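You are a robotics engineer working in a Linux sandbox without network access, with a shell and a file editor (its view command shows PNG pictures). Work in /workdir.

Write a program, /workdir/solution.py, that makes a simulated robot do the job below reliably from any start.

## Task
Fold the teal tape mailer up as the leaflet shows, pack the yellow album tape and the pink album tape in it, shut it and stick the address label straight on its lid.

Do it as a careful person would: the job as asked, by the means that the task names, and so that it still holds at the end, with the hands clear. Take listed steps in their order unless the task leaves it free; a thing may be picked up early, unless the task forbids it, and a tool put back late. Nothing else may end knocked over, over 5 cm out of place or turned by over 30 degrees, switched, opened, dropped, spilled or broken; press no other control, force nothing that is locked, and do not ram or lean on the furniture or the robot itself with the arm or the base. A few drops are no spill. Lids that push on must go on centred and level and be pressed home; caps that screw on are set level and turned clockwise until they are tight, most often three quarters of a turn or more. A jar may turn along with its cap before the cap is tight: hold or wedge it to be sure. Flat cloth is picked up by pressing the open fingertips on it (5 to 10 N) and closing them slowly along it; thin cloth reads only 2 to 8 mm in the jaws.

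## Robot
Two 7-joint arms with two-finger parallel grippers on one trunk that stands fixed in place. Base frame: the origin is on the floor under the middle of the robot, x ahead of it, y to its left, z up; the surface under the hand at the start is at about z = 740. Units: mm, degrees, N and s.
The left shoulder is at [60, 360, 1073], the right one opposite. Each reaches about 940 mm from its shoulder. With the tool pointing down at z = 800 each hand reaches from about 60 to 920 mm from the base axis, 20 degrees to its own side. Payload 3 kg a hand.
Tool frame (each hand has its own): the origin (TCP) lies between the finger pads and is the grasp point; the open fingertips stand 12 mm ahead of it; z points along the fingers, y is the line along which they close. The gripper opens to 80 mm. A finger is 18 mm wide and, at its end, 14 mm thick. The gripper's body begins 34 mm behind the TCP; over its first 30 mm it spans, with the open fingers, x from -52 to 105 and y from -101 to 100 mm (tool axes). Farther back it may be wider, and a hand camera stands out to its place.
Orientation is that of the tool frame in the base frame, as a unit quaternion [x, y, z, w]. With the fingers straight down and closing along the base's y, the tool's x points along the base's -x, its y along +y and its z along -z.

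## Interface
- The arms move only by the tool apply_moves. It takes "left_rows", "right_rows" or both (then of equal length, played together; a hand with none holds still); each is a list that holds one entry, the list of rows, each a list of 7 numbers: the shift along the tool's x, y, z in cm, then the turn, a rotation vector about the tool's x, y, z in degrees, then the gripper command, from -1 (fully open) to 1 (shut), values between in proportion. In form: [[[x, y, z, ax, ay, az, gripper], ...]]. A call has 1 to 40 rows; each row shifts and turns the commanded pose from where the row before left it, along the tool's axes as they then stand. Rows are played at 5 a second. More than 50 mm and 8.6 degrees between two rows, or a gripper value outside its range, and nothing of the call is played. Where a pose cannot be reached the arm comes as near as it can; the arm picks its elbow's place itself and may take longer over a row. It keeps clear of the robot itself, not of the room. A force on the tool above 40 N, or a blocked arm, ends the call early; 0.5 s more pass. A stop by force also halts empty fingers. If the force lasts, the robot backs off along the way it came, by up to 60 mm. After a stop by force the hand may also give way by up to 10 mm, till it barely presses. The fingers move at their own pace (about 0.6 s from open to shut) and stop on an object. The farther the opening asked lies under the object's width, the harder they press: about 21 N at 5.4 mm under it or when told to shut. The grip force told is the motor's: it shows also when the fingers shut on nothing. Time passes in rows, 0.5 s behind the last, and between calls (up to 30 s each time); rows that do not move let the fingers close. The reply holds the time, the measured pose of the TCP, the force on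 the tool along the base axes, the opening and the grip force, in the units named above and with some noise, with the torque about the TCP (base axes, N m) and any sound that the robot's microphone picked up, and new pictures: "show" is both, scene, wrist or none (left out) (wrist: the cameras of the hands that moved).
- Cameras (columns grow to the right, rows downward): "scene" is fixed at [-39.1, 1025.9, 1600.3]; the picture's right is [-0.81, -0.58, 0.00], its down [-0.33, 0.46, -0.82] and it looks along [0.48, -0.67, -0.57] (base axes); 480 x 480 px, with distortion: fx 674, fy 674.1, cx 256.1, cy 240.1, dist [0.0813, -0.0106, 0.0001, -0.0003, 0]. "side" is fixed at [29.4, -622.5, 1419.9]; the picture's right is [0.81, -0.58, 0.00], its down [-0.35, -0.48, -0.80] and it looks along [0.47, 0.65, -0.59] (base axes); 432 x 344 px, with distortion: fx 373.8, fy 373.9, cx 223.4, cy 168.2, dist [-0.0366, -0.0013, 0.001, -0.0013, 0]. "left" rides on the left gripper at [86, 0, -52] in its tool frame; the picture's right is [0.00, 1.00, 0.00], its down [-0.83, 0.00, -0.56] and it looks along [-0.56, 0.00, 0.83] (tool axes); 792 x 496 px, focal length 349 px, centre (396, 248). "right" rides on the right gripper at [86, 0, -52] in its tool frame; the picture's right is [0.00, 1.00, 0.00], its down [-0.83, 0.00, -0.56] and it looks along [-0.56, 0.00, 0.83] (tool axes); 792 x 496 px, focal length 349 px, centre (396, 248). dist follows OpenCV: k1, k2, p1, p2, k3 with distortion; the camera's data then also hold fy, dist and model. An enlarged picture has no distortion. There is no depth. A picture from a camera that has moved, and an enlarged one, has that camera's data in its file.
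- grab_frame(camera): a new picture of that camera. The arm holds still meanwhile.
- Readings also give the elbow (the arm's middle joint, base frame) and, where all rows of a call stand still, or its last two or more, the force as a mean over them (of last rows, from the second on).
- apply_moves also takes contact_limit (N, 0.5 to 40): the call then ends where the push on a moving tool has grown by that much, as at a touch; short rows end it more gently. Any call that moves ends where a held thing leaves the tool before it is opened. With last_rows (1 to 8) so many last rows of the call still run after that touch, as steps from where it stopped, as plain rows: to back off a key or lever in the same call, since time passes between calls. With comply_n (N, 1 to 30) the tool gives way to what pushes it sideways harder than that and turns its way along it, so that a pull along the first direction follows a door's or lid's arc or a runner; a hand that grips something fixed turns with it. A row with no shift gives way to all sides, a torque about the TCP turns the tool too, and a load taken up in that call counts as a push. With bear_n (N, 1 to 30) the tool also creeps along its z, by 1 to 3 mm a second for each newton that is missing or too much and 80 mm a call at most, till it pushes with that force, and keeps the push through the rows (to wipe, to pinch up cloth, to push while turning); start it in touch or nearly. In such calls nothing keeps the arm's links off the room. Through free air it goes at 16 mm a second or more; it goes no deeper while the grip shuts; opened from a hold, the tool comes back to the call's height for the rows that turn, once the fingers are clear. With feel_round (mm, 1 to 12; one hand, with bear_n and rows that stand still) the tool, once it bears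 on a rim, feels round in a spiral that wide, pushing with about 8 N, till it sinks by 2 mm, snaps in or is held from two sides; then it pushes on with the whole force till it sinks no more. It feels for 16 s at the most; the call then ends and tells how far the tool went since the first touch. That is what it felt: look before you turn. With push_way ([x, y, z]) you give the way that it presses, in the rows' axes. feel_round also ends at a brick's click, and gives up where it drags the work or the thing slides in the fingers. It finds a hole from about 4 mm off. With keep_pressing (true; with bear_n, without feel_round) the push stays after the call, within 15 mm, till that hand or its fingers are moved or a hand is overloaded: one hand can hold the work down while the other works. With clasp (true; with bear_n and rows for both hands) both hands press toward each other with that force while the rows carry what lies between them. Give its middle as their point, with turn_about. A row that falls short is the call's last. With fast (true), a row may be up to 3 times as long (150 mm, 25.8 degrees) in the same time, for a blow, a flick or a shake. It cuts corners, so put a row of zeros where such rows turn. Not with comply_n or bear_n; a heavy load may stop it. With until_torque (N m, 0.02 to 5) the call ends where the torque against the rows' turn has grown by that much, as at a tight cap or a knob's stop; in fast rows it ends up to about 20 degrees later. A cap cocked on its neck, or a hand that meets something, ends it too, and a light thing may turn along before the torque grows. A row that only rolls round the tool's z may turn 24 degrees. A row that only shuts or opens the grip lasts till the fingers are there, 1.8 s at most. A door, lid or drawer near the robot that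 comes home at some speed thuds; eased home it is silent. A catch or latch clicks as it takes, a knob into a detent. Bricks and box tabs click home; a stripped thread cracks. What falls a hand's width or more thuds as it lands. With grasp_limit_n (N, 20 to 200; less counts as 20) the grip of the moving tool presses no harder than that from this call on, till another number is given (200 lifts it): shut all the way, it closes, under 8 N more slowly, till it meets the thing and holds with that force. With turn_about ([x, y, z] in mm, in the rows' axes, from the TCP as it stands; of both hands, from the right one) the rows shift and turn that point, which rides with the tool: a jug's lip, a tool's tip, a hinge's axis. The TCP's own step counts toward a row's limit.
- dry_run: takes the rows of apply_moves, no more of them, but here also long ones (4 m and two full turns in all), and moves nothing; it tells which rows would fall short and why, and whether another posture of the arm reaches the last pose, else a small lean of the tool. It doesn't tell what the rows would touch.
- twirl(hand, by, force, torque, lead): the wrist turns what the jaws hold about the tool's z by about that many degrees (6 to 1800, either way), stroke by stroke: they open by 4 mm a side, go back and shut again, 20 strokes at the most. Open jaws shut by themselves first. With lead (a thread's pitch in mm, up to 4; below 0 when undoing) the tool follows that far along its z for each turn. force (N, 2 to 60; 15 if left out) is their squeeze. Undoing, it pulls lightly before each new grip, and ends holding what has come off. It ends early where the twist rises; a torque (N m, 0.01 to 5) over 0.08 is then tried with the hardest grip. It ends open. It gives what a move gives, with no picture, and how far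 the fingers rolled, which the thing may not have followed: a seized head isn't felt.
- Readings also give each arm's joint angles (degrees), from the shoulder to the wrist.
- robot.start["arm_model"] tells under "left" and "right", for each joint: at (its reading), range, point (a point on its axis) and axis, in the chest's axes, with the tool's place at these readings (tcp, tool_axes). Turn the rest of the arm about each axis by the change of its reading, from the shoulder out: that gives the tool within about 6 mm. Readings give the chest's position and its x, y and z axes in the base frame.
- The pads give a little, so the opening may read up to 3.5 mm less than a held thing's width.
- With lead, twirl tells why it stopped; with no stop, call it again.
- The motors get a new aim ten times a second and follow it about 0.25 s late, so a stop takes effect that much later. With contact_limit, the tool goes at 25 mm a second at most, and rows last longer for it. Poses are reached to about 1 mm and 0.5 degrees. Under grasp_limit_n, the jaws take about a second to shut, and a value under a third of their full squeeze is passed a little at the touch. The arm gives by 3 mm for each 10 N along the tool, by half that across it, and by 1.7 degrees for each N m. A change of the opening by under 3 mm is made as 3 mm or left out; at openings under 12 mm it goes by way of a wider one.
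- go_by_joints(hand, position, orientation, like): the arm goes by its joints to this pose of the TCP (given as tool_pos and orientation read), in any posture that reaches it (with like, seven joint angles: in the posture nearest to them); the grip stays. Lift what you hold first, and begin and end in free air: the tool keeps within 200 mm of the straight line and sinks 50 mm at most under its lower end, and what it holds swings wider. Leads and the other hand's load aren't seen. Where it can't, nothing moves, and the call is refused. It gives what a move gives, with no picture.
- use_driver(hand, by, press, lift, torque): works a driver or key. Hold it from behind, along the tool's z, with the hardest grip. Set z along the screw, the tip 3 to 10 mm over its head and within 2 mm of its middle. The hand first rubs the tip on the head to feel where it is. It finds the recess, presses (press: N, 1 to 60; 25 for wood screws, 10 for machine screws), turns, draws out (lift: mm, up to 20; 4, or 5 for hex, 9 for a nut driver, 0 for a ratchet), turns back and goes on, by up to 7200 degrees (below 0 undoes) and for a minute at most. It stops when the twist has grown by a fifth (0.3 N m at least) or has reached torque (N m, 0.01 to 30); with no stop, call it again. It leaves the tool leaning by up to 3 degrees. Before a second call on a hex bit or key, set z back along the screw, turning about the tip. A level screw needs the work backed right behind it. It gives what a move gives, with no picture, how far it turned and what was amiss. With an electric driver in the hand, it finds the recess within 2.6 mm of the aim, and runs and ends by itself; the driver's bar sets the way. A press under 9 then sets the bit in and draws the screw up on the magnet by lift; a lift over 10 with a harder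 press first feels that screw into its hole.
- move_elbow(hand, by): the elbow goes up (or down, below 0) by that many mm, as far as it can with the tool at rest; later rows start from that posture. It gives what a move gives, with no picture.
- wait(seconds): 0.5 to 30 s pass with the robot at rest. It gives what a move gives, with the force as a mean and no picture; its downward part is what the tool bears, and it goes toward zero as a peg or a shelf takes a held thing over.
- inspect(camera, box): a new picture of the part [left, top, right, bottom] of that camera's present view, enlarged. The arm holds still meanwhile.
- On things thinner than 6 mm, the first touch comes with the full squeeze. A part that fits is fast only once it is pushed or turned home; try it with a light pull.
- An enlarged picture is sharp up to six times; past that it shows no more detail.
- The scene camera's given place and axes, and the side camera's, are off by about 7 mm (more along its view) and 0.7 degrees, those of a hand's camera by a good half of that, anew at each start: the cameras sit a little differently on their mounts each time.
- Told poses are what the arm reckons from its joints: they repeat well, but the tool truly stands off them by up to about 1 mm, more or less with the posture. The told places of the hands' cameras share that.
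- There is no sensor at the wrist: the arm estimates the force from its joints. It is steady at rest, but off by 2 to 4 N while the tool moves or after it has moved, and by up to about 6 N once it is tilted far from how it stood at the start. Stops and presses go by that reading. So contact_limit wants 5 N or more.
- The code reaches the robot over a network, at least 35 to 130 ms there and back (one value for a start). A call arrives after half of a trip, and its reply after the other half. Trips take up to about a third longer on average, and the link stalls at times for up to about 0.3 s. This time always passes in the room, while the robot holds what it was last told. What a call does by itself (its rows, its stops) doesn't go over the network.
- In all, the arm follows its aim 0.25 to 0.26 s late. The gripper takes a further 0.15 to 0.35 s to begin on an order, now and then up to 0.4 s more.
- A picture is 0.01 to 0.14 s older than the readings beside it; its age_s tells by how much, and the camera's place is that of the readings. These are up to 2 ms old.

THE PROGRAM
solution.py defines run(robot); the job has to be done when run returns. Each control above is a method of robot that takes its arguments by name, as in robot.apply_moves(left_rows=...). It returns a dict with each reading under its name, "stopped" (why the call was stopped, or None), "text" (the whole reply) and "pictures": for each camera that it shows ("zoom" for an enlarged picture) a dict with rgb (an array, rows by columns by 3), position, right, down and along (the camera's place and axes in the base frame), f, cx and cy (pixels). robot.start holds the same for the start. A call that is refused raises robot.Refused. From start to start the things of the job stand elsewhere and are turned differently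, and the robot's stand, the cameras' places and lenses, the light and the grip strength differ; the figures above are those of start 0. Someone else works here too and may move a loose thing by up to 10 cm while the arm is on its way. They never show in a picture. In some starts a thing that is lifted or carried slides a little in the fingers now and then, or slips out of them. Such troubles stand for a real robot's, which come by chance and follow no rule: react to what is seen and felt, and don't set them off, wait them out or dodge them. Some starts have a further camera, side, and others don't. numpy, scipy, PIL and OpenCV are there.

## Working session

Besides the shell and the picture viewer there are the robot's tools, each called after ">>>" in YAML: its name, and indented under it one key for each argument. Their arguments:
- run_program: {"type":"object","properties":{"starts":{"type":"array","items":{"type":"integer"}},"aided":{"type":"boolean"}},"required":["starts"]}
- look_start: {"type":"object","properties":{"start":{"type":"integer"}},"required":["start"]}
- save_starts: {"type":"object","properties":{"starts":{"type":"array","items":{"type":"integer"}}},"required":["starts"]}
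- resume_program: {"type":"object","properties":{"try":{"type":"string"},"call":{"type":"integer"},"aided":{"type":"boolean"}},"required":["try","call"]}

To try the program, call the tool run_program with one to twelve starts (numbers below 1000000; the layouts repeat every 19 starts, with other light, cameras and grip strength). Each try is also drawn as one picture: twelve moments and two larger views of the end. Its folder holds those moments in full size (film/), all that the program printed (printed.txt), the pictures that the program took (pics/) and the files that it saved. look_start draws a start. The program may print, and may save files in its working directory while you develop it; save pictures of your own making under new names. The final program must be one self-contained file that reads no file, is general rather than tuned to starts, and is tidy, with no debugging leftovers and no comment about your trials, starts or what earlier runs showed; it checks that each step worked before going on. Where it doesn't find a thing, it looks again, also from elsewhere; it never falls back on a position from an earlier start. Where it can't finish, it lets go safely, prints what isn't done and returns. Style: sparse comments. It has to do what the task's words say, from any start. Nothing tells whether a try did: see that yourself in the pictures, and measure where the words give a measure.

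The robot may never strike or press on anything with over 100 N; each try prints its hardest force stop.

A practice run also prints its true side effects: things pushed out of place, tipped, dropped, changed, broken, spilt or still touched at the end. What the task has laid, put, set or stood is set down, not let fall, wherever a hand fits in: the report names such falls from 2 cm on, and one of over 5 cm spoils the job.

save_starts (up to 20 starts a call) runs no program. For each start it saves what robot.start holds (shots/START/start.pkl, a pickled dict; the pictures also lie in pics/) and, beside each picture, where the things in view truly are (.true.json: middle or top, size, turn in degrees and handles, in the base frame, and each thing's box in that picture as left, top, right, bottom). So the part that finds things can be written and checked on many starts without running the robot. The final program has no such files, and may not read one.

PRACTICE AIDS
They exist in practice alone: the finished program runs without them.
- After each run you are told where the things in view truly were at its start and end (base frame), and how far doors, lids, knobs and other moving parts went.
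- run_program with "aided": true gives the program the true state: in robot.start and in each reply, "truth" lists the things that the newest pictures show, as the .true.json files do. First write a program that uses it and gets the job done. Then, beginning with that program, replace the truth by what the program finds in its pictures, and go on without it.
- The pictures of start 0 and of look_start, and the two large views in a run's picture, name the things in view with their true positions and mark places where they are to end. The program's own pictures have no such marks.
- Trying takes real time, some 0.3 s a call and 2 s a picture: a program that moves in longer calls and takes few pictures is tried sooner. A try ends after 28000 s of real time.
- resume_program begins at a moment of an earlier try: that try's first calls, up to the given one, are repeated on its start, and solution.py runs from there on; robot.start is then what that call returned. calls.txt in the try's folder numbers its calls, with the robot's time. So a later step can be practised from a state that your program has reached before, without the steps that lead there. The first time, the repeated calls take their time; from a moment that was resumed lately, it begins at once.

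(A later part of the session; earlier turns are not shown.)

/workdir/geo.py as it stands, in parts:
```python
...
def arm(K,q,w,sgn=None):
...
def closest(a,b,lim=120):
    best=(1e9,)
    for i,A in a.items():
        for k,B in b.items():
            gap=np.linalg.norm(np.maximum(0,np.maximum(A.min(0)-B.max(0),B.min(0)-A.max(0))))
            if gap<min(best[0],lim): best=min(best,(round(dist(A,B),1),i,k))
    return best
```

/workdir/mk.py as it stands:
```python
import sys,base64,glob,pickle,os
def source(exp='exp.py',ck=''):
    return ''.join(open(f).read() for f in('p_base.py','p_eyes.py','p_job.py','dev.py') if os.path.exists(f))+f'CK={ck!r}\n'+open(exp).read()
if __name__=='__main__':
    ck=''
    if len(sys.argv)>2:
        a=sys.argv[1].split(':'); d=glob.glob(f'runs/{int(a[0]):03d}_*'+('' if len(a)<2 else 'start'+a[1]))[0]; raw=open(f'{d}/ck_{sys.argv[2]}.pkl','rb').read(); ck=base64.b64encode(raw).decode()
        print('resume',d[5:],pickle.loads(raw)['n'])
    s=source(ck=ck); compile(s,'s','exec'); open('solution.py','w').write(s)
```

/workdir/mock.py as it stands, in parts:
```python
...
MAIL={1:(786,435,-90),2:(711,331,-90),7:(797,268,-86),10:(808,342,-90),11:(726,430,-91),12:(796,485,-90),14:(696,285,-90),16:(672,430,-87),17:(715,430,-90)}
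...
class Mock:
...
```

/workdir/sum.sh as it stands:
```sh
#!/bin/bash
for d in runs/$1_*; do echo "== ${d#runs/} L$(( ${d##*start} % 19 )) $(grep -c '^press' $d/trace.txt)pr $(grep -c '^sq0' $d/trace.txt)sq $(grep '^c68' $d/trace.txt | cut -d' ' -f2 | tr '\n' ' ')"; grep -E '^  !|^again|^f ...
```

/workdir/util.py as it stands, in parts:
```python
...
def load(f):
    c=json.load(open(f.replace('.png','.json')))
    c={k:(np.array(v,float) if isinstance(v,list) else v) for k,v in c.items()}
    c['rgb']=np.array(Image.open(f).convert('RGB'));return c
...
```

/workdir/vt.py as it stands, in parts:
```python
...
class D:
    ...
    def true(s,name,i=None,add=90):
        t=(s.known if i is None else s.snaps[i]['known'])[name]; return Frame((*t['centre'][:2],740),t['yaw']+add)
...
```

View /workdir/runs/107_start171/film.png

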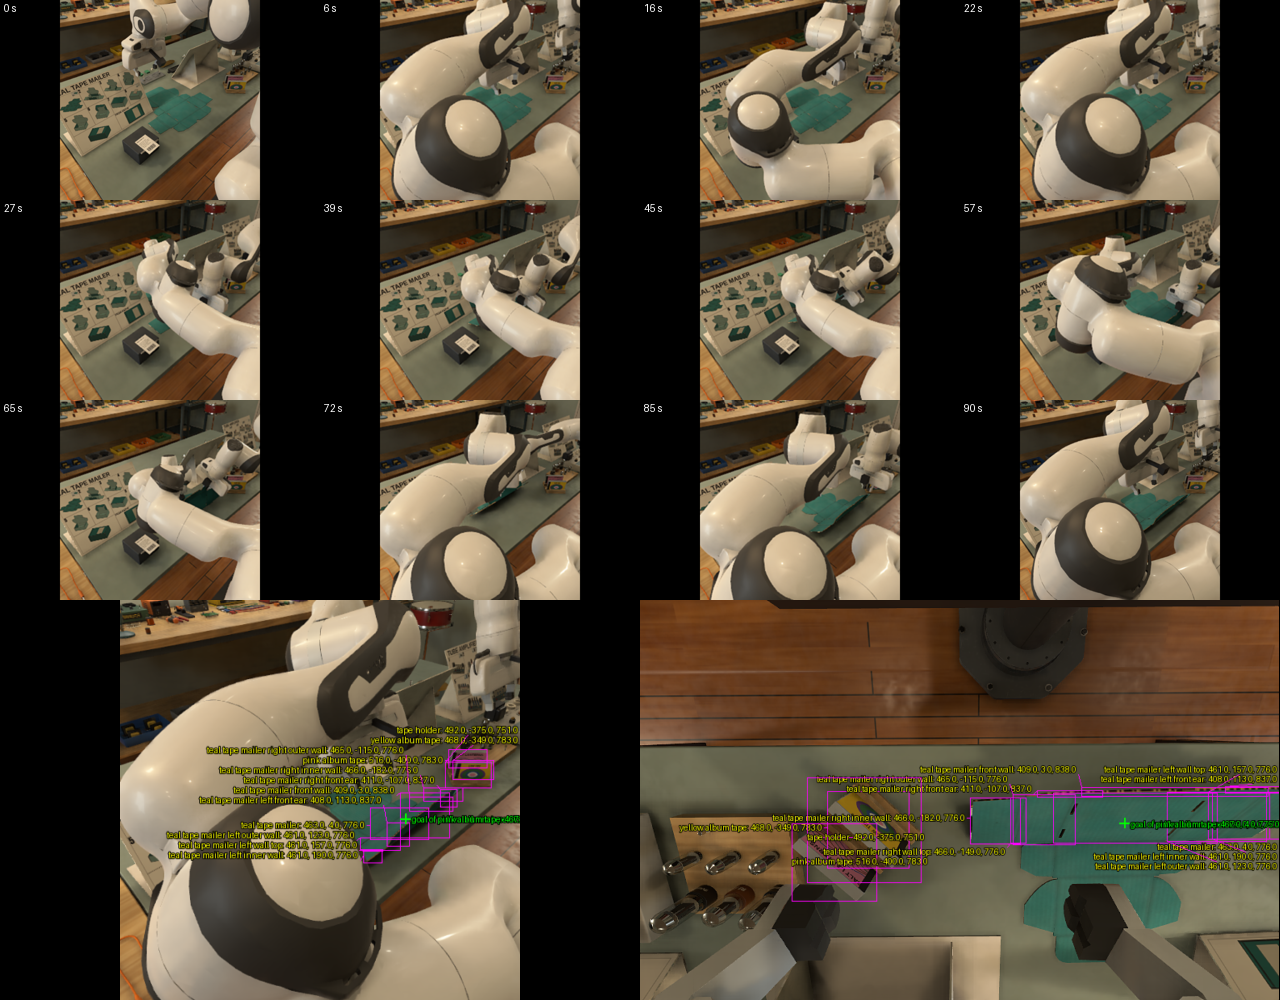

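```bash
cd /workdir; for d in runs/107_* runs/104_* runs/091_* runs/088_*; do echo -n "${d#runs/} "; grep -E '^(T100|off|T138|turned) ' $d/trace.txt | sed -E 's/ #[0-9]* t[0-9]*//; s/[RL]\([^)]*\) //g; s/ w[0-9.]*//; s/ y-?[0-9]*//; s/box//' | cut -c1-62 | tr '\n' '|' ; echo; done | cut -c1-250
```

```text
107_start171 T100 F(-1,1,3) (65,-1,60) t97 bw=94 fw=-28 lid=2|off F(1,3,-2) (100,-1,65) t62 bw=57 fw=6|T138 F(-0,2,4) (181,-1,43) t46 bw=46 fw=66|turned F(0,2,1) (1,-1,6) t4 bw=37 fw=85|
107_start172 T100 F(-1,-4,13) (67,0,57) t99 bw=99 fw=-31|off F(-1,-2,9) (67,1,57) t99 bw=98 fw=-31|T138 F(-1,-3,6) (98,1,41) t137 bw=136 fw=-24|turned F(1,0,4) (1,1,2) t1 bw=66 fw=88|
107_start173 T100 F(0,-2,9) (67,-1,58) t98 bw=98 fw=-30|off F(1,-4,9) (68,-1,57) t99 bw=99 fw=-31|T138 F(-1,-4,7) (98,-1,41) t138 bw=136 fw=-25 lid=2|turned F(-1,-1,3) (1,-1,3) t1 bw=65 fw=88|
107_start174 T100 F(-2,-4,8) (68,-1,57) t99 bw=98 fw=-31|off F(-2,-5,8) (68,-1,57) t99 bw=99 fw=-32|T138 F(1,-3,6) (99,-1,41) t137 bw=137 fw=-25|turned F(-1,-2,0) (3,-1,2) t1 bw=66 fw=88|
107_start175 T100 F(-3,-4,8) (66,0,57) t99 bw=99 fw=-31|off F(-2,-0,9) (67,0,57) t99 bw=99 fw=-31|T138 F(-1,-2,3) (98,-1,41) t138 bw=136 fw=-25 lid=2|turned F(-3,-0,2) (1,-1,2) t1 bw=65 fw=88|
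107_start176 T100 F(-1,-5,10) (65,0,57) t99 bw=99 fw=-31|off F(1,-2,10) (65,0,57) t99 bw=99 fw=-31|T138 F(1,-1,6) (96,1,41) t137 bw=136 fw=-25|turned F(2,0,2) (-1,0,2) t1 bw=66 fw=88|
107_start177 T100 F(-3,-1,12) (67,-2,57) t99 bw=99 fw=-32|off F(-1,-1,11) (67,-1,57) t99 bw=99 fw=-32|T138 F(2,1,7) (98,-2,41) t137 bw=136 fw=-24|turned F(1,1,3) (1,-1,2) t1 bw=66 fw=88|
107_start179 T100 F(0,-1,7) (66,-1,57) t99 bw=99 fw=-31|off F(2,-1,8) (67,-1,57) t99 bw=99 fw=-32|T138 F(-0,-1,2) (98,-1,41) t137 bw=136 fw=-24|turned F(1,1,-2) (1,-1,3) t1 bw=66 fw=90|
107_start180 T100 F(-1,-2,8) (67,-1,57) t99 bw=99 fw=-32|off F(-1,-2,8) (67,-1,57) t99 bw=99 fw=-32|T138 F(2,-3,8) (99,-1,41) t137 bw=136 fw=-25|turned F(1,-1,1) (2,-1,3) t1 bw=66 fw=88|
107_start186 
107_start187 T100 F(-3,-3,11) (66,1,57) t99 bw=99 fw=-31|off F(-3,-2,10) (67,1,57) t99 bw=99 fw=-32|T138 F(-1,-0,6) (98,1,41) t137 bw=136 fw=-25|turned F(-2,0,2) (1,1,3) t1 bw=66 fw=88|
107_start197 T100 F(-2,2,11) (68,0,57) t99 bw=99 fw=-31|off F(-1,-0,9) (68,0,57) t99 bw=99 fw=-32|T138 F(0,-2,7) (99,0,41) t137 bw=136 fw=-25|turned F(-0,-1,2) (2,0,2) t1 bw=66 fw=88|
104_start164 T100 F(-0,-3,9) (66,-1,57) t99 bw=99 fw=-31|off F(0,-3,9) (66,-1,57) t99 bw=99 fw=-32|T138 F(2,-2,7) (97,-1,41) t138 bw=137 fw=-25|turned F(0,-1,1) (0,0,3) t1 bw=66 fw=88|
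104_start165 T100 F(-2,-2,11) (67,0,57) t99 bw=99 fw=-31|off F(-0,-3,9) (67,0,57) t99 bw=99 fw=-32|T138 F(1,2,6) (98,-1,41) t137 bw=136 fw=-24|turned F(0,0,2) (2,0,2) t1 bw=66 fw=89|
104_start166 T100 F(-3,-4,11) (67,-1,57) t99 bw=99 fw=-31|off F(-2,-4,12) (68,-1,57) t99 bw=99 fw=-31|T138 F(-0,-4,5) (98,-1,41) t137 bw=136 fw=-25 lid=2|turned F(-1,-0,2) (1,-1,3) t1 bw=66 fw=88|
104_start167 T100 F(-1,-8,16) (67,-2,57) t100 bw=100 fw=-33|off F(-1,-8,15) (68,-1,57) t100 bw=100 fw=-33|T138 F(-2,-0,8) (95,-1,41) t140 bw=137 fw=-27 lid=3 row=-2|turned F(-1,-2,3) (1,-1,2) t1 bw=65 fw=88|
104_start168 T100 F(-1,-5,11) (67,-1,57) t99 bw=99 fw=-31|off F(-0,-3,11) (67,0,57) t99 bw=99 fw=-32|T138 F(-0,-2,7) (98,-1,41) t137 bw=136 fw=-25|turned F(-1,0,2) (1,0,2) t1 bw=66 fw=88|
104_start169 T100 F(-1,-1,9) (68,0,57) t99 bw=98 fw=-30|off F(0,-0,8) (68,0,57) t99 bw=99 fw=-32|T138 F(1,-1,7) (98,-1,41) t137 bw=136 fw=-25|turned F(-0,-1,3) (1,0,2) t1 bw=65 fw=88|
104_start170 T100 F(-2,-0,10) (67,0,57) t99 bw=99 fw=-31|off F(-1,2,8) (67,0,57) t99 bw=99 fw=-32|T138 F(-1,-2,6) (98,-1,41) t137 bw=136 fw=-25|turned F(-2,-1,2) (1,0,2) t1 bw=66 fw=88|
104_start178 T100 F(-4,1,9) (67,0,57) t99 bw=98 fw=-30|off F(-1,1,9) (68,-1,57) t99 bw=99 fw=-31|T138 F(0,-2,6) (99,-1,41) t137 bw=136 fw=-25|turned F(-2,-2,2) (1,-1,2) t1 bw=66 fw=88|
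091_start114 T100 F(-4,-6,12) (67,1,57) t99 bw=99 fw=-32|off F(-2,-5,10) (67,1,57) t99 bw=99 fw=-32|T138 F(-2,-4,6) (98,0,41) t137 bw=136 fw=-25|turned F(-3,-1,6) (0,1,3) t1 bw=66 fw=88|
091_start116 T100 F(-1,-2,10) (68,-1,57) t99 bw=99 fw=-31|off F(-0,-3,11) (68,0,57) t99 bw=99 fw=-31|T138 F(-1,-2,7) (98,-1,41) t138 bw=136 fw=-25|turned F(-2,0,2) (1,-1,3) t1 bw=66 fw=90|
091_start118 T100 F(-0,-2,9) (68,-1,57) t99 bw=98 fw=-31|off F(0,-2,9) (68,-1,57) t99 bw=99 fw=-31|T138 F(1,-3,6) (98,-2,41) t138 bw=136 fw=-25 lid=2|turned F(1,-1,2) (2,0,3) t1 bw=65 fw=89|
091_start119 T100 F(-3,-4,10) (66,-1,57) t99 bw=99 fw=-31|off F(-2,-4,9) (67,0,57) t99 bw=99 fw=-31|T138 F(-1,-2,7) (98,-1,41) t137 bw=136 fw=-24|turned F(0,-1,3) (1,0,3) t1 bw=65 fw=88|
091_start121 T100 F(-2,1,7) (67,2,57) t99 bw=99 fw=-31|off F(0,1,8) (67,1,57) t99 bw=99 fw=-32|T138 F(2,-1,5) (99,2,41) t136 bw=136 fw=-24|turned F(1,-2,3) (1,1,3) t1 bw=65 fw=88|
091_start123 T100 F(-1,-0,9) (67,-2,57) t99 bw=99 fw=-31|off F(-1,-0,10) (68,-2,57) t99 bw=99 fw=-32|T138 F(-1,-0,7) (98,-3,41) t138 bw=136 fw=-25 lid=2|turned F(-1,2,3) (0,-2,3) t1 bw=65 fw=90|
091_start126 T100 F(-2,-3,12) (67,0,57) t99 bw=99 fw=-32|off F(-3,-4,10) (67,0,57) t99 bw=99 fw=-32|T138 F(-2,0,8) (99,0,41) t137 bw=136 fw=-24|turned F(-0,1,4) (1,0,2) t1 bw=65 fw=88|
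091_start127 T100 F(-2,-4,13) (67,-1,57) t99 bw=99 fw=-31|off F(-3,-4,12) (67,-1,57) t99 bw=99 fw=-31|T138 F(-1,-0,8) (98,-1,41) t138 bw=137 fw=-25 lid=2|turned F(-0,0,4) (1,-1,2) t1 bw=66 fw=88|
091_start128 T100 F(-1,2,8) (67,-1,57) t99 bw=99 fw=-31|off F(-1,0,9) (67,-1,57) t99 bw=99 fw=-31|T138 F(2,1,6) (98,-2,41) t137 bw=136 fw=-24|turned F(-1,0,0) (1,-1,3) t1 bw=65 fw=88|
091_start129 T100 F(0,-8,16) (68,-4,57) t100 bw=100 fw=-33|off F(0,-5,16) (69,-4,57) t100 bw=100 fw=-34|T138 F(-0,-3,7) (96,-4,41) t140 bw=137 fw=-27 lid=3 row=-2|turned F(-2,-0,1) (1,-5,2) t1 bw=65 fw=89|
091_start130 T100 F(1,-4,10) (67,0,57) t99 bw=99 fw=-31|off F(1,-4,9) (68,1,57) t99 bw=99 fw=-32|T138 F(-0,-2,6) (99,0,41) t137 bw=136 fw=-25|turned F(1,0,1) (1,1,3) t1 bw=65 fw=88|
091_start132 T100 F(-2,-1,8) (67,0,58) t98 bw=98 fw=-30|off F(0,1,6) (68,0,57) t98 bw=98 fw=-30|T138 F(-1,-3,7) (99,-1,41) t137 bw=136 fw=-24|turned F(1,1,4) (2,0,3) t2 bw=65 fw=87|
088_start100 T100 F(0,-0,10) (67,-1,57) t99 bw=98 fw=-30|off F(1,0,10) (67,0,57) t99 bw=99 fw=-31|T138 F(0,-2,3) (98,-1,41) t137 bw=136 fw=-25|turned F(-0,-1,2) (0,0,3) t1 bw=66 fw=90|
088_start101 T100 F(-1,-4,13) (67,0,57) t99 bw=99 fw=-31|off F(-1,-2,11) (67,0,57) t99 bw=99 fw=-31|T138 F(-0,-1,6) (98,0,41) t137 bw=136 fw=-25|turned F(0,-1,3) (1,0,2) t1 bw=66 fw=88|
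088_start103 T100 F(-2,-2,10) (67,-2,57) t99 bw=99 fw=-31|off F(-2,-3,11) (67,-2,57) t99 bw=99 fw=-31|T138 F(1,-2,6) (99,-2,41) t137 bw=136 fw=-24|turned F(0,-0,1) (1,-1,3) t1 bw=66 fw=88|
088_start105 T100 F(0,-7,7) (67,-3,57) t99 bw=99 fw=-31|off F(1,-5,7) (67,-2,57) t99 bw=99 fw=-31|T138 F(-1,-1,7) (98,-3,41) t138 bw=136 fw=-25 lid=2|turned F(0,-4,1) (1,-2,3) t1 bw=65 fw=88|
088_start106 T100 F(-1,-2,9) (67,-1,57) t99 bw=99 fw=-31|off F(-0,-1,9) (68,-1,57) t99 bw=99 fw=-32|T138 F(0,-0,7) (99,-1,41) t137 bw=136 fw=-25|turned F(1,0,1) (2,-1,2) t1 bw=65 fw=88|
088_start107 T100 F(0,-5,7) (67,0,57) t99 bw=99 fw=-31|off F(2,-5,7) (68,1,57) t99 bw=99 fw=-31|T138 F(1,-0,4) (98,1,41) t137 bw=136 fw=-24|turned F(0,0,1) (1,1,3) t1 bw=66 fw=88|
088_start109 T100 F(0,-1,10) (68,-2,57) t99 bw=99 fw=-31|off F(1,-1,12) (68,-2,57) t99 bw=99 fw=-32|T138 F(-1,-2,5) (99,-2,41) t137 bw=136 fw=-24|turned F(2,1,3) (2,-2,3) t1 bw=65 fw=88|
088_start110 T100 F(-2,-3,13) (67,-1,57) t99 bw=99 fw=-32|off F(-0,-3,15) (68,-1,57) t100 bw=100 fw=-33|T138 F(-1,-2,5) (99,0,41) t137 bw=136 fw=-24|turned F(1,0,1) (1,1,3) t1 bw=64 fw=88|
088_start111 T100 F(-0,-1,8) (67,0,57) t99 bw=99 fw=-31|off F(1,0,8) (67,0,57) t99 bw=99 fw=-31|T138 F(-2,-2,5) (99,-1,41) t137 bw=136 fw=-24|turned F(-2,-1,2) (1,0,2) t1 bw=65 fw=88|
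088_start112 T100 F(-2,-0,11) (67,0,57) t99 bw=99 fw=-31|off F(0,-3,10) (68,1,57) t99 bw=99 fw=-31|T138 F(1,-3,6) (98,0,41) t137 bw=136 fw=-24|turned F(0,0,2) (3,1,3) t1 bw=66 fw=88|
088_start96 T100 F(-1,-3,8) (66,-1,57) t99 bw=99 fw=-31|off F(-0,-2,8) (67,0,57) t99 bw=99 fw=-32|T138 F(0,-2,5) (98,-1,41) t137 bw=136 fw=-24|turned F(1,-1,2) (1,0,2) t1 bw=65 fw=88|
088_start98 T100 F(-1,-6,11) (67,-1,57) t99 bw=99 fw=-31|off F(-0,-5,11) (67,0,57) t99 bw=99 fw=-32|T138 F(2,-2,6) (98,-1,41) t138 bw=136 fw=-25|turned F(2,-0,3) (1,-1,2) t1 bw=66 fw=88|
```

View /workdir/runs/107_start186/film.png

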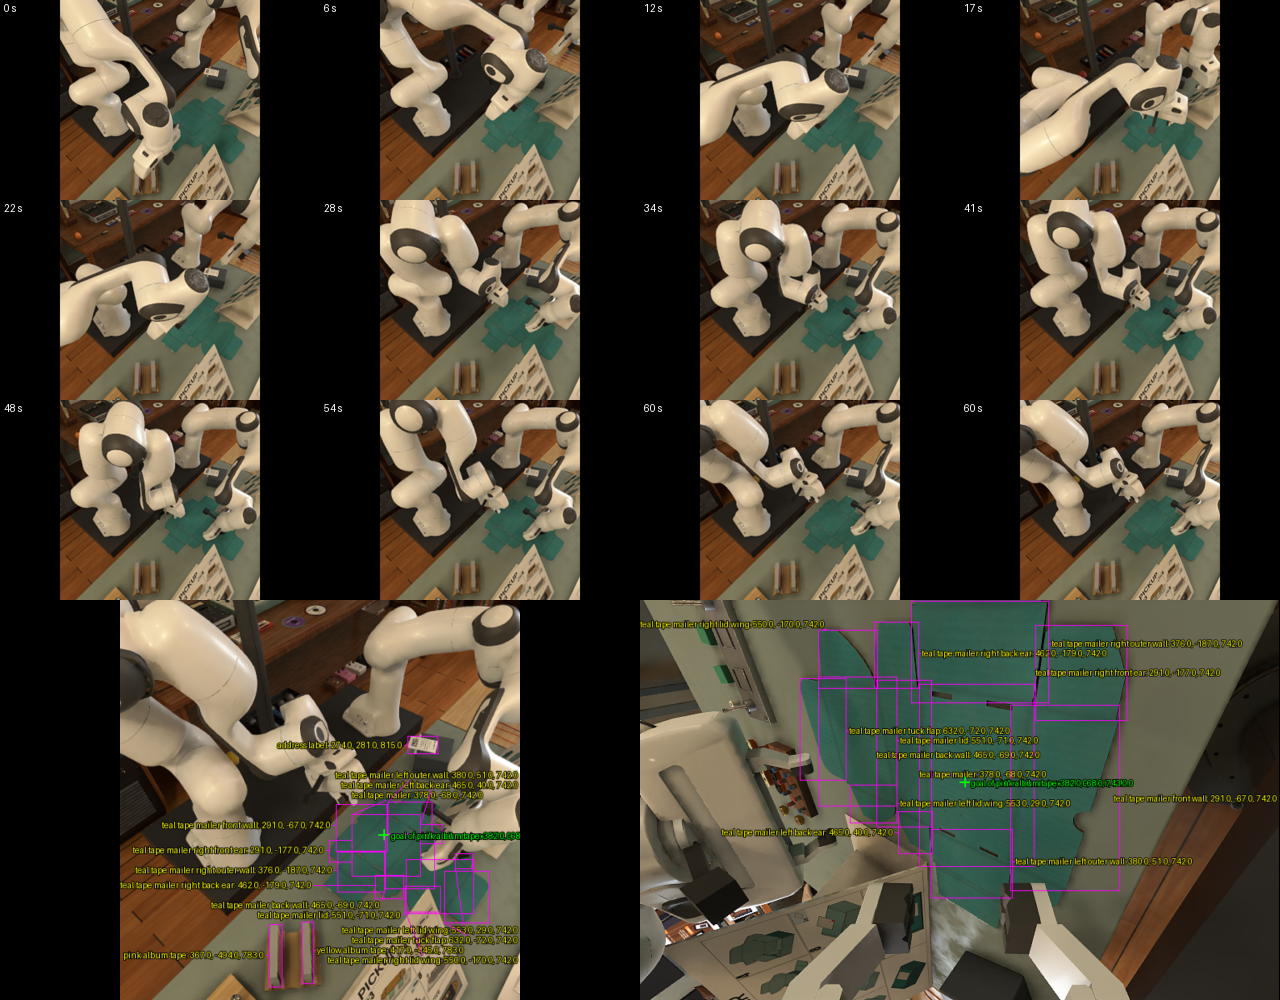

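```bash
cd /workdir; cat > jl2.py <<'E'
import pickle,sys,glob,numpy as np
d=glob.glob(f'runs/{sys.argv[1]}_start{sys.argv[2]}')[0]; L=pickle.load(open(d+'/log.pkl','rb'))
a,b=int(sys.argv[3]),int(sys.argv[4])
for i,(k,kw,o) in list(enumerate(L,1))[a-1:b]:
    print(i,k[:5],o['clock'],*[h[0].upper()+str(np.round(o[h+'_tool_pos']).astype(int).tolist())+str(np.round(o[h+'_joint angles']).astype(int).tolist()).replace(' ','')+'F'+str(np.round(o[h+'_force']).astype(int).tolist()).replace(' ','') for h in('left','right')],(o['stopped'] or '')[:150])
E
python3 jl2.py 107 186 14 34; echo; python3 jl2.py 104 167 18 28; grep -h 'back wall' runs/10[47]_*/trace.txt runs/091_*/trace.txt | tr '\n' ' ' | sed 's/  > back wall//g'
```

```text
14 apply 36.6 L[478, -48, 758][-12,78,65,93,-49,76,64]F[-1,1,1] R[240, -90, 752][9,24,30,156,-79,12,27]F[0,1,1] stopped in row 12 (right hand): the force on the tool passed its limit at 40 N (the readings are from after the stop); the commanded pose is now the m
15 apply 38.2 L[478, -48, 758][-12,78,65,93,-49,76,64]F[-2,6,21] R[244, -89, 752][9,24,30,156,-78,12,26]F[-4,0,4] 
16 apply 41.0 L[477, -48, 758][-12,78,65,94,-48,76,64]F[-3,4,8] R[253, -89, 807][1,8,43,164,-59,11,12]F[0,1,1] stopped in row 12 (left hand): the force on the tool passed its limit at 40 N (the readings are from after the stop); the commanded pose is now the me
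17 apply 43.3 L[478, -48, 758][-12,78,65,93,-48,75,64]F[-4,4,20] R[264, -90, 832][2,-1,45,166,-54,10,11]F[-1,0,0] 
18 wait 45.9 L[478, -48, 758][-12,78,65,93,-48,75,64]F[-4,4,20] R[265, -90, 832][2,-1,45,166,-54,10,11]F[-1,0,0] 
19 apply 48.0 L[478, -48, 758][-12,78,65,93,-48,75,64]F[-4,4,21] R[259, -125, 764][2,19,36,159,-109,21,55]F[0,1,1] 
20 apply 51.6 L[478, -48, 758][-12,78,65,93,-48,75,64]F[-4,3,20] R[311, -126, 864][5,-10,40,166,-99,19,52]F[-1,-1,0] 
21 apply 54.1 L[478, -48, 758][-12,78,65,93,-48,75,64]F[-4,3,20] R[302, -126, 839][5,-3,41,164,-106,24,60]F[0,-1,1] 
22 apply 58.1 L[502, -48, 834][-13,73,70,91,-44,82,64]F[0,1,-2] R[274, -126, 904][66,-24,-16,174,-82,34,35]F[0,0,0] 
23 apply 59.9 L[507, -48, 844][-13,73,70,90,-44,84,63]F[-1,0,-2] R[272, -125, 906][77,-27,-27,174,-84,39,35]F[0,-1,0] 

18 apply 49.2 L[497, -49, 758][-10,80,66,87,-51,82,58]F[1,0,17] R[316, -108, 840][-12,0,60,161,-96,29,56]F[6,0,2] 
19 apply 51.1 L[495, -50, 757][-9,80,66,87,-51,82,58]F[-1,0,17] R[323, -109, 802][-28,22,59,156,-60,22,3]F[-2,2,3] 
20 apply 53.5 L[496, -50, 758][-9,80,66,87,-51,81,58]F[1,-2,-2] R[322, -110, 784][-22,25,52,155,-67,22,8]F[-2,-1,2] stopped in row 9 (right hand): the force on the tool passed its limit at 40 N (the readings are from after the stop); the commanded pose is now the me
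21 apply 55.7 L[464, 74, 902][-48,61,87,132,-70,69,43]F[-1,0,0] R[324, -109, 787][-23,25,52,155,-65,22,8]F[-1,1,0] 
22 apply 57.5 L[464, 74, 901][-48,61,87,132,-70,69,43]F[-1,0,0] R[315, -158, 785][-30,21,51,160,-70,17,-1]F[-1,-1,3] 
23 apply 61.1 L[583, -62, 757][-7,78,64,83,-65,70,56]F[0,0,10] R[315, -157, 785][-29,21,51,160,-70,17,-1]F[0,-2,3] 
24 apply 64.9 L[584, -62, 757][-7,78,64,83,-65,70,56]F[2,0,9] R[431, -158, 892][-87,6,108,156,-72,14,0]F[-1,-8,16] 
25 apply 68.6 L[380, 163, 1031][-73,71,117,148,-58,87,33]F[0,-1,0] R[432, -158, 891][-87,6,108,156,-72,14,0]F[-1,-8,15] 
26 apply 71.2 L[381, 162, 1031][-73,70,117,147,-58,87,33]F[0,0,-1] R[526, -157, 855][-115,-33,133,118,34,67,-93]F[-2,0,8] 
27 wait 76.8 L[381, 162, 1031][-73,70,117,147,-58,87,33]F[0,-1,-1] R[526, -157, 856][-114,-33,133,118,34,66,-92]F[-2,-1,7] 
28 apply 81.6 L[381, 162, 1031][-73,70,117,147,-58,87,33]F[-1,0,-2] R[315, -157, 785][-92,-15,145,162,57,10,-93]F[-1,-2,3] 
 67 1.00  66 0.97  66 1.00  65 0.93  66 1.00  66 1.00  66 0.97  67 1.00  34 0.93  66 1.00  65 0.97  66 0.97  66 1.00  66 0.97  66 0.97  65 0.97  65 0.97  66 0.97  66 0.97  65 0.97  66 0.97  65 0.97  65 0.97  65 0.97  67 1.00  65 0.95  66 0.97  65 0.97  67 0.97  65 0.97  64 0.93 
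```

```bash
cd /workdir; cat > t_186.py <<'E'
import pickle,numpy as np,sys
from mock import *
d='runs/107_start186'
L=pickle.load(open(d+'/log.pkl','rb')); S=pickle.load(open(d+'/snaps.pkl','rb'))
for s in (S[0],S[-1]):
    print(s['n'],{k:(np.round(v['centre']).tolist(),v['yaw']) for k,v in s['known'].items() if 'leaflet' in k or k=='teal tape mailer' or 'feeder' in k})
print([ (s['n'],np.round(s['known']['teal tape mailer']['centre']).tolist()) for s in S])
m=Mock(15)
print({k:(v['centre'],v['yaw']) for k,v in m.T.items() if 'leaflet' in k})
for i,(k,kw,o) in enumerate(L,1):
    if i<9: continue
    A={h:arm(m.K[h],np.array(o[h+'_joint angles']),o[h+'_width']) for h in('left','right')}
    print(i,o['clock'],np.round(o['left_elbow']),np.round(o['left_force']),closest(A['left'],A['right'],200),closest(A['left'],m.O,200),closest(A['right'],m.O,200),(o['stopped'] or '')[:60])
E
python3 t_186.py; python3 jl2.py 107 186 9 13; ls runs/107_start186/film runs/107_start186/pics
```

```text
4 {'teal tape mailer': ([371.0, -67.0, 742.0], -91.0), 'pickup leaflet': ([626.0, -470.0, 873.0], 90.0), 'mailer leaflet': ([556.0, 288.0, 873.0], -95.0), 'label feeder': ([309.0, 294.0, 777.0], -69.0)}
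21 {'teal tape mailer': ([371.0, -67.0, 742.0], -91.0), 'pickup leaflet': ([626.0, -470.0, 873.0], 90.0), 'mailer leaflet': ([556.0, 288.0, 873.0], -95.0), 'label feeder': ([309.0, 294.0, 777.0], -69.0)}
[(4, [371.0, -67.0, 742.0]), (5, [371.0, -67.0, 742.0]), (9, [371.0, -67.0, 742.0]), (10, [371.0, -67.0, 742.0]), (12, [371.0, -67.0, 742.0]), (13, [371.0, -67.0, 742.0]), (17, [371.0, -67.0, 742.0]), (18, [371.0, -67.0, 742.0]), (20, [371.0, -67.0, 742.0]), (21, [371.0, -67.0, 742.0])]
{'pickup leaflet': ([626.0, -470.0, 873.0], 90.0), 'mailer leaflet': ([595.0, 274.0, 873.0], -88.0)}
9 20.9 [ 249.  564. 1244.] [ 0.  0. -2.] (1000000000.0,) (np.float64(223.4), 'blk', 'mailer') (np.float64(112.5), 'blk', 'pickup') 
10 22.0 [ 249.  564. 1244.] [ 1.  2. -2.] (1000000000.0,) (np.float64(223.4), 'blk', 'mailer') (np.float64(113.0), 'blk', 'pickup') 
11 28.3 [ 380.  369. 1137.] [-1. -1. -2.] (np.float64(69.1), 'cam', 'body') (np.float64(57.1), 'body', 'mailer') (np.float64(78.0), 'f+', 'stand') 
12 30.3 [ 384.  362. 1117.] [-0.  1. -1.] (np.float64(70.2), 'cam', 'body') (np.float64(31.8), 'body', 'mailer') (np.float64(51.7), 'f+', 'stand') stopped in row 4 (left hand): the arm was blocked; the comma
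13 33.7 [ 385.  355. 1103.] [-3.  6. 18.] (np.float64(71.0), 'cam', 'body') (np.float64(15.6), 'body', 'mailer') (np.float64(51.5), 'f+', 'stand') 
14 36.6 [ 385.  354. 1104.] [-1.  1.  1.] (np.float64(61.3), 'cam', 'body') (np.float64(16.1), 'body', 'mailer') (np.float64(25.4), 'body', 'stand') stopped in row 12 (right hand): the force on the tool passed
15 38.2 [ 385.  354. 1104.] [-2.  6. 21.] (np.float64(57.1), 'cam', 'body') (np.float64(15.7), 'body', 'mailer') (np.float64(25.3), 'body', 'stand') 
16 41.0 [ 385.  354. 1105.] [-3.  4.  8.] (np.float64(55.1), 'cam', 'body') (np.float64(16.7), 'body', 'mailer') (np.float64(70.0), 'body', 'stand') stopped in row 12 (left hand): the force on the tool passed 
17 43.3 [ 385.  353. 1106.] [-4.  4. 20.] (np.float64(65.8), 'cam', 'body') (np.float64(15.7), 'body', 'mailer') (np.float64(83.5), 'body', 'stand') 
18 45.9 [ 385.  353. 1106.] [-4.  4. 20.] (np.float64(65.1), 'cam', 'body') (np.float64(15.7), 'body', 'mailer') (np.float64(83.5), 'body', 'stand') 
19 48.0 [ 385.  353. 1106.] [-4.  4. 21.] (np.float64(73.7), 'cam', 'body') (np.float64(15.7), 'body', 'mailer') (np.float64(9.6), 'body', 'stand') 
20 51.6 [ 385.  353. 1106.] [-4.  3. 20.] (np.float64(85.8), 'cam', 'f-') (np.float64(15.7), 'body', 'mailer') (np.float64(85.2), 'body', 'stand') 
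21 54.1 [ 385.  353. 1106.] [-4.  3. 20.] (np.float64(90.2), 'cam', 'body') (np.float64(15.9), 'body', 'mailer') (np.float64(59.9), 'body', 'stand') 
22 58.1 [ 380.  355. 1138.] [-0.  1. -2.] (np.float64(124.0), 'cam', 'body') (np.float64(34.8), 'body', 'mailer') (np.float64(113.7), 'body', 'stand') 
23 59.9 [ 379.  354. 1141.] [-1. -0. -2.] (np.float64(126.0), 'cam', 'body') (np.float64(35.2), 'body', 'mailer') (np.float64(115.5), 'body', 'stand') 
9 go_by 20.9 L[399, 142, 1076][-63,63,112,129,-37,96,71]F[0,0,-2] R[399, -328, 1076][-96,64,119,136,-37,102,49]F[0,1,1] 
10 go_by 22.0 L[399, 142, 1076][-63,63,112,129,-37,96,71]F[1,2,-2] R[399, -328, 1076][-89,75,118,135,-43,110,56]F[0,1,0] 
11 apply 28.3 L[477, -48, 840][-16,74,72,96,-46,82,67]F[-1,-1,-2] R[231, -88, 832][-48,15,92,166,-48,21,3]F[0,1,1] 
12 apply 30.3 L[477, -47, 791][-14,77,68,95,-48,78,66]F[0,1,-1] R[230, -88, 784][1,16,41,162,-63,12,15]F[0,1,0] stopped in row 4 (left hand): the arm was blocked; the commanded pose is now the measured one
13 apply 33.7 L[478, -47, 758][-12,78,65,93,-49,76,64]F[-3,6,18] R[231, -89, 782][2,17,40,162,-64,12,16]F[0,1,1] 
runs/107_start186/film:
00_0s.png
01_6s.png
02_12s.png
03_17s.png
04_22s.png
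05_28s.png
06_34s.png
07_41s.png
08_48s.png
09_54s.png
10_60s.png
11_60s.png

runs/107_start186/pics:
000_left.json
000_left.png
000_right.json
000_right.png
000_scene.json
000_scene.png
000_side.json
000_side.png
005_left.json
005_left.png
006_right.json
006_right.png
011_left.json
011_left.png
012_right.json
012_right.png
014_left.json
014_left.png
016_right.json
016_right.png
021_left.json
021_left.png
022_right.json
022_right.png
025_left.json
025_left.png
026_right.json
026_right.png
```

```bash
cd /workdir; cat >> t_186.py <<'E'
import mock
mock.MAIL[15]=(556,288,-95); m=Mock(15)
for i in (10,11,12,13):
    o=L[i-1][2]; A=arm(m.K['left'],np.array(o['left_joint angles']),80)
    print(i,sorted([closest({k:v},{n:m.O[n] for n in m.O},200)[:3] for k,v in A.items()],key=lambda c:c[0])[:3])
import json,glob
for f in sorted(glob.glob('runs/*_start*/snaps.pkl')):
    n=int(f.split('start')[1].split('/')[0])
    if n%19==15:
        S=pickle.load(open(f,'rb'))
        if S and 'mailer leaflet' in S[-1]['known']: print(f,[(np.round(s['known']['mailer leaflet']['centre']).tolist(),s['known']['mailer leaflet']['yaw']) for s in (S[0],S[-1]) if 'mailer leaflet' in s['known']],np.round(S[0]['known']['teal tape mailer']['centre']))
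E
python3 t_186.py | tail -14; python3 - <<'E'
from PIL import Image
r='/workdir/runs/'
ims=[Image.open(r+p).convert('RGB') for p in('107_start186/pics/000_scene.png','107_start186/pics/005_left.png','107_start186/film/06_34s.png','107_start186/pics/025_left.png')]
W=Image.new('RGB',(480+792,992))
W.paste(ims[0].resize((480,480)),(0,0));W.paste(ims[1],(480,0));W.paste(ims[2].resize((480,480)),(0,496));W.paste(ims[3],(480,496));W.save('/workdir/v/a186.png')
E
```

```text
23 59.9 [ 379.  354. 1141.] [-1. -0. -2.] (np.float64(126.0), 'cam', 'body') (np.float64(35.2), 'body', 'mailer') (np.float64(115.5), 'body', 'stand') 
10 [(np.float64(174.3), 'blk', 'mailer'), (np.float64(199.3), 'body', 'mailer'), (np.float64(203.5), 'f-', 'mailer')]
11 [(np.float64(27.3), 'body', 'mailer'), (np.float64(29.0), 'l6', 'mailer'), (np.float64(63.8), 'f+u', 'mailer')]
12 [(np.float64(8.4), 'l6', 'mailer'), (np.float64(27.7), 'body', 'mailer'), (np.float64(63.4), 'f+u', 'mailer')]
13 [(np.float64(0.0), 'l6', 'mailer'), (np.float64(28.7), 'body', 'mailer'), (np.float64(51.8), 'l5', 'mailer')]
runs/082_start53/snaps.pkl [([595.0, 274.0, 873.0], -88.0), ([595.0, 274.0, 873.0], -88.0)] [386. -57. 741.]
runs/083_start72/snaps.pkl [([595.0, 274.0, 873.0], -88.0), ([595.0, 274.0, 873.0], -88.0)] [386. -57. 741.]
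runs/086_start72/snaps.pkl [([595.0, 274.0, 873.0], -88.0), ([595.0, 274.0, 873.0], -88.0)] [386. -57. 741.]
runs/088_start110/snaps.pkl [([595.0, 274.0, 873.0], -88.0), ([595.0, 274.0, 873.0], -88.0)] [386. -57. 741.]
runs/091_start129/snaps.pkl [([595.0, 274.0, 873.0], -88.0), ([595.0, 274.0, 873.0], -88.0)] [386. -57. 741.]
runs/100_start129/snaps.pkl [([595.0, 274.0, 873.0], -88.0), ([595.0, 274.0, 873.0], -88.0)] [370.  -6. 741.]
runs/101_start148/snaps.pkl [([595.0, 274.0, 873.0], -88.0), ([595.0, 274.0, 873.0], -88.0)] [386. -57. 741.]
runs/104_start167/snaps.pkl [([595.0, 274.0, 873.0], -88.0), ([595.0, 274.0, 873.0], -88.0)] [386. -57. 741.]
runs/107_start186/snaps.pkl [([556.0, 288.0, 873.0], -95.0), ([556.0, 288.0, 873.0], -95.0)] [371. -67. 742.]
```

View /workdir/v/a186.png

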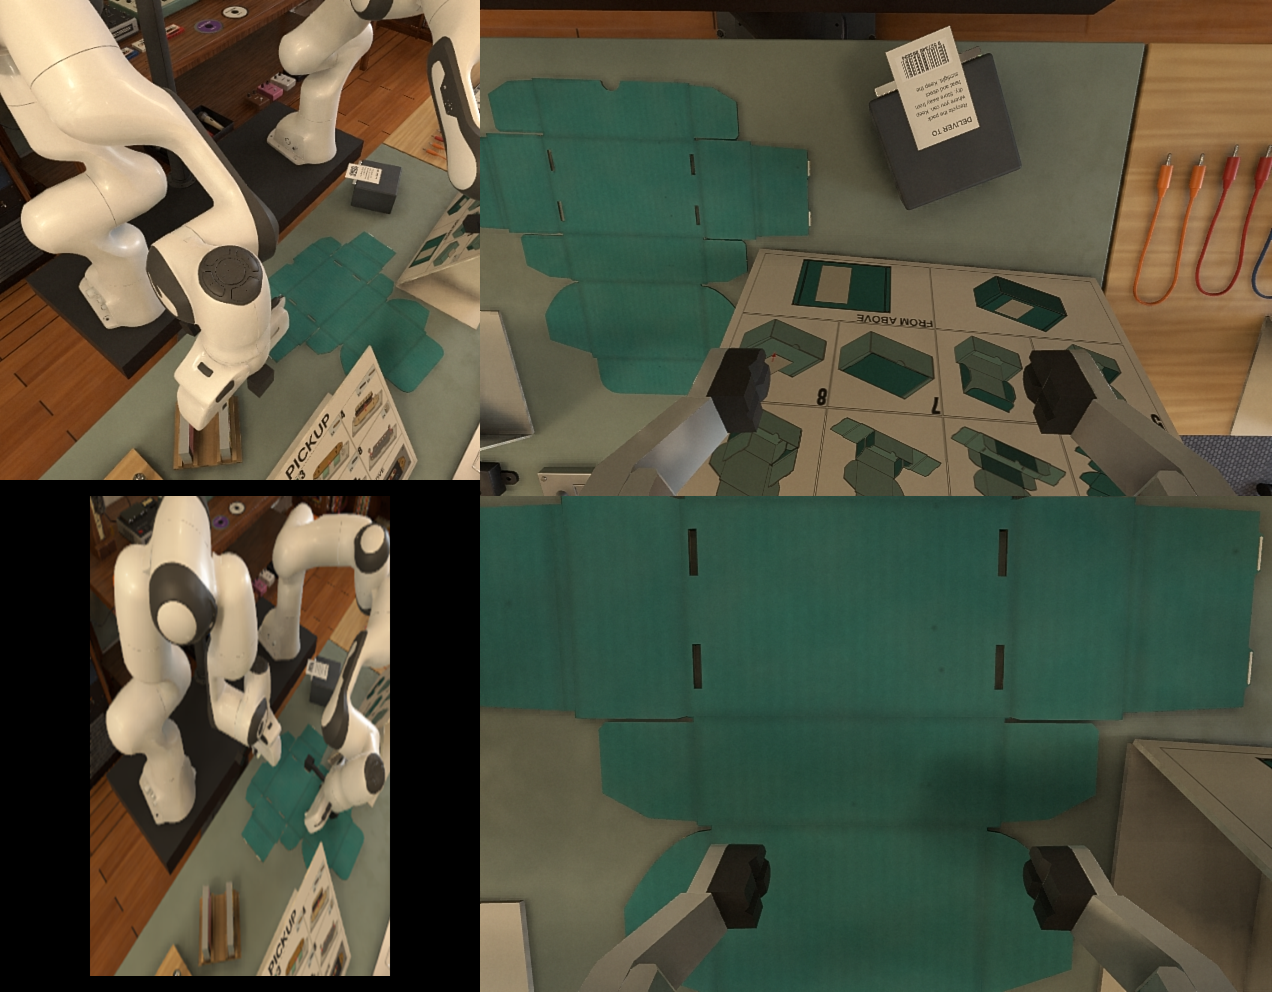

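>>> save_starts:
  starts: [186]

```text
shots/186: start.pkl, pics/000_scene.true.json, pics/000_right.true.json, pics/000_left.true.json, pics/000_side.true.json
```

```bash
cd /workdir; python3 jl2.py 107 186 1 8; python3 jl2.py 104 167 1 4; head -8 runs/107_start186/calls.txt | cut -c1-200
```

```text
1 apply 2.4 L[399, 234, 1075][14,-21,2,138,7,82,15]F[-1,0,-2] R[399, -235, 1076][0,-22,15,137,10,83,10]F[1,0,0] 
2 go_by 6.4 L[399, 236, 1076][-77,69,116,134,-39,102,64]F[1,0,-1] R[398, -235, 1076][0,-22,15,137,10,83,10]F[1,1,-1] 
3 go_by 10.4 L[400, 235, 1076][-77,69,116,134,-39,102,64]F[0,1,-2] R[399, -235, 1076][-77,69,116,134,-39,102,64]F[0,1,-1] 
4 apply 11.7 L[400, 142, 1076][-64,62,112,129,-36,95,70]F[-1,1,-1] R[399, -328, 1076][-89,75,118,135,-42,109,56]F[0,1,0] 
5 go_by 12.5 L[399, 142, 1076][-64,63,112,129,-37,95,71]F[-1,1,0] R[399, -328, 1076][-89,74,118,135,-42,109,56]F[0,1,0] 
6 go_by 13.2 L[399, 142, 1076][-64,63,112,129,-37,95,71]F[-1,1,0] R[399, -328, 1076][-89,74,118,135,-42,109,56]F[0,1,0] 
7 apply 16.7 L[470, 47, 1042][-41,77,108,121,-70,98,-27]F[0,0,-1] R[469, -232, 1042][-72,83,114,136,-67,101,-42]F[0,1,1] 
8 apply 20.2 L[399, 142, 1076][-63,63,112,129,-37,95,71]F[0,1,-1] R[399, -328, 1076][-96,64,119,136,-37,102,49]F[1,2,0] 
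1 apply 2.0 L[400, 235, 1076][20,-21,-3,137,5,82,16]F[1,-2,-1] R[399, -235, 1076][3,-21,13,137,10,83,12]F[-1,-3,0] 
2 go_by 6.2 L[399, 235, 1076][-77,69,116,134,-39,102,64]F[1,-1,-1] R[399, -235, 1076][3,-21,13,137,10,83,12]F[0,-3,0] 
3 go_by 10.0 L[400, 235, 1076][-77,69,116,134,-39,102,64]F[0,-2,-1] R[399, -235, 1076][-78,69,116,134,-39,102,64]F[-1,0,0] 
4 apply 11.3 L[399, 145, 1076][-64,62,112,129,-36,95,70]F[-1,0,-1] R[399, -324, 1076][-89,74,118,135,-42,109,56]F[-2,0,0] 
1 2.4 s apply_moves
2 6.4 s go_by_joints
3 10.4 s go_by_joints
4 10.5 s grab_frame
5 10.5 s grab_frame
6 11.7 s apply_moves
7 12.5 s go_by_joints
8 13.2 s go_by_joints
```

```bash
cd /workdir; python3 - <<'E'
import json,glob,pickle
for s in (186,):
    T={}
    for f in glob.glob(f'shots/{s}/pics/*.true.json'):
        j=json.load(open(f)); 
        for t in (j if isinstance(j,list) else j.get('things',j)):
            T[t['name']]=t
    for n in T:
        if 'leaflet' in n or n=='teal tape mailer' or 'feeder' in n: print(n,T[n].get('centre'),T[n].get('yaw'),T[n].get('size'))
    st=pickle.load(open(f'shots/{s}/start.pkl','rb')); print(st['left_tool_pos'],st['right_tool_pos'],st['left_orientation'])
for f in sorted(glob.glob('shots/*/start.pkl')):
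    n=int(f.split('/')[1])
    if n%19==15:
        st=pickle.load(open(f,'rb')); T={}
        for g in glob.glob(f'shots/{n}/pics/*.true.json'):
            j=json.load(open(g))
            for t in (j if isinstance(j,list) else j.get('things',j)): T[t['name']]=t
        print(n,st['left_tool_pos'],st['right_tool_pos'],T.get('mailer leaflet',{}).get('centre'))
E
```

```text
teal tape mailer [386.0, -57.0, 741.0] -97.0 [176.0, 113.0, 3.0]
pickup leaflet [626.0, -470.0, 873.0] 90.0 [420.0, 193.0, 265.0]
[687.1, 35.0, 982.9] [443.8, -422.0, 980.2] [0.0, 1.0, 0.0, 0.0]
15 [574.8, 30.2, 1041.6] [522.9, -463.2, 1072.9] [595.0, 274.0, 873.0]
186 [687.1, 35.0, 982.9] [443.8, -422.0, 980.2] None
```

```bash
cd /workdir; cat > t_start.py <<'E'
import glob,pickle,numpy as np,json
from mock import *
import mock
KN={}
for f in sorted(glob.glob('runs/*_start*/snaps.pkl')):
    n=int(f.split('start')[1].split('/')[0])
    if n==186: continue
    try: S=pickle.load(open(f,'rb'))
    except Exception: continue
    for s in S[:1]+S[-1:]:
        for k,v in s['known'].items():
            if 'leaflet' in k: KN.setdefault((n%19,k[:6]),set()).add((*np.round(v['centre'][:2]).astype(int).tolist(),v['yaw']))
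for l in range(19): print(l,{k[1]:v for k,v in KN.items() if k[0]==l})
P=[]
for f in sorted(glob.glob('shots/*/start.pkl')):
    n=int(f.split('/')[1]); st=pickle.load(open(f,'rb')); P.append((n,*st['left_tool_pos'],*st['right_tool_pos']))
P=np.array(P); print(len(P),P.min(0),P.max(0)); print(np.sort(np.r_[P[:,3],P[:,6]])[:25])
E
python3 t_start.py
```

```text
0 {'pickup': {(776, -370, 90.0)}, 'mailer': {(766, 390, -88.0)}}
1 {'pickup': {(776, -320, 90.0)}, 'mailer': {(789, 435, -90.0)}}
2 {'pickup': {(726, -420, 90.0)}, 'mailer': {(711, 331, -90.0)}}
3 {'pickup': {(676, -370, 90.0)}, 'mailer': {(650, 381, -89.0)}}
4 {'pickup': {(726, -420, 90.0)}, 'mailer': {(713, 335, -86.0)}}
5 {'pickup': {(676, -320, 90.0)}, 'mailer': {(633, 435, -90.0)}}
6 {'pickup': {(776, -370, 90.0)}, 'mailer': {(789, 365, -90.0)}}
7 {'pickup': {(826, -470, 90.0)}, 'mailer': {(797, 268, -87.0), (797, 268, -86.0)}}
8 {'pickup': {(726, -370, 90.0)}, 'mailer': {(695, 379, -95.0)}}
9 {'mailer': {(635, 331, -84.0)}, 'pickup': {(676, -420, 90.0)}}
10 {'pickup': {(826, -420, 90.0)}, 'mailer': {(808, 342, -90.0)}}
11 {'pickup': {(726, -320, 90.0)}, 'mailer': {(726, 430, -91.0)}}
12 {'pickup': {(826, -270, 90.0)}, 'mailer': {(804, 483, -94.0)}}
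13 {'pickup': {(776, -370, 90.0)}, 'mailer': {(759, 382, -83.0)}}
14 {'pickup': {(676, -470, 90.0)}, 'mailer': {(689, 285, -90.0)}}
15 {'pickup': {(626, -470, 90.0)}, 'mailer': {(595, 274, -88.0)}}
16 {'pickup': {(676, -320, 90.0)}, 'mailer': {(661, 434, -87.0)}}
17 {'pickup': {(726, -320, 90.0)}, 'mailer': {(708, 422, -85.0)}}
18 {'pickup': {(776, -370, 90.0)}, 'mailer': {(784, 392, -89.0)}}
40 [   0.   408.   -21.8  975.7  422.1 -463.2  979.1] [5190.   687.1  346.3 1083.8  600.9 -126.5 1078.1]
[ 975.7  979.1  979.9  980.2  981.6  982.9  985.4  987.8  988.2  988.8
  989.   990.7  991.3  992.6  995.8  996.   997.3  997.7  998.7 1000.
 1000.4 1001.5 1003.  1004.4 1005.8]
```

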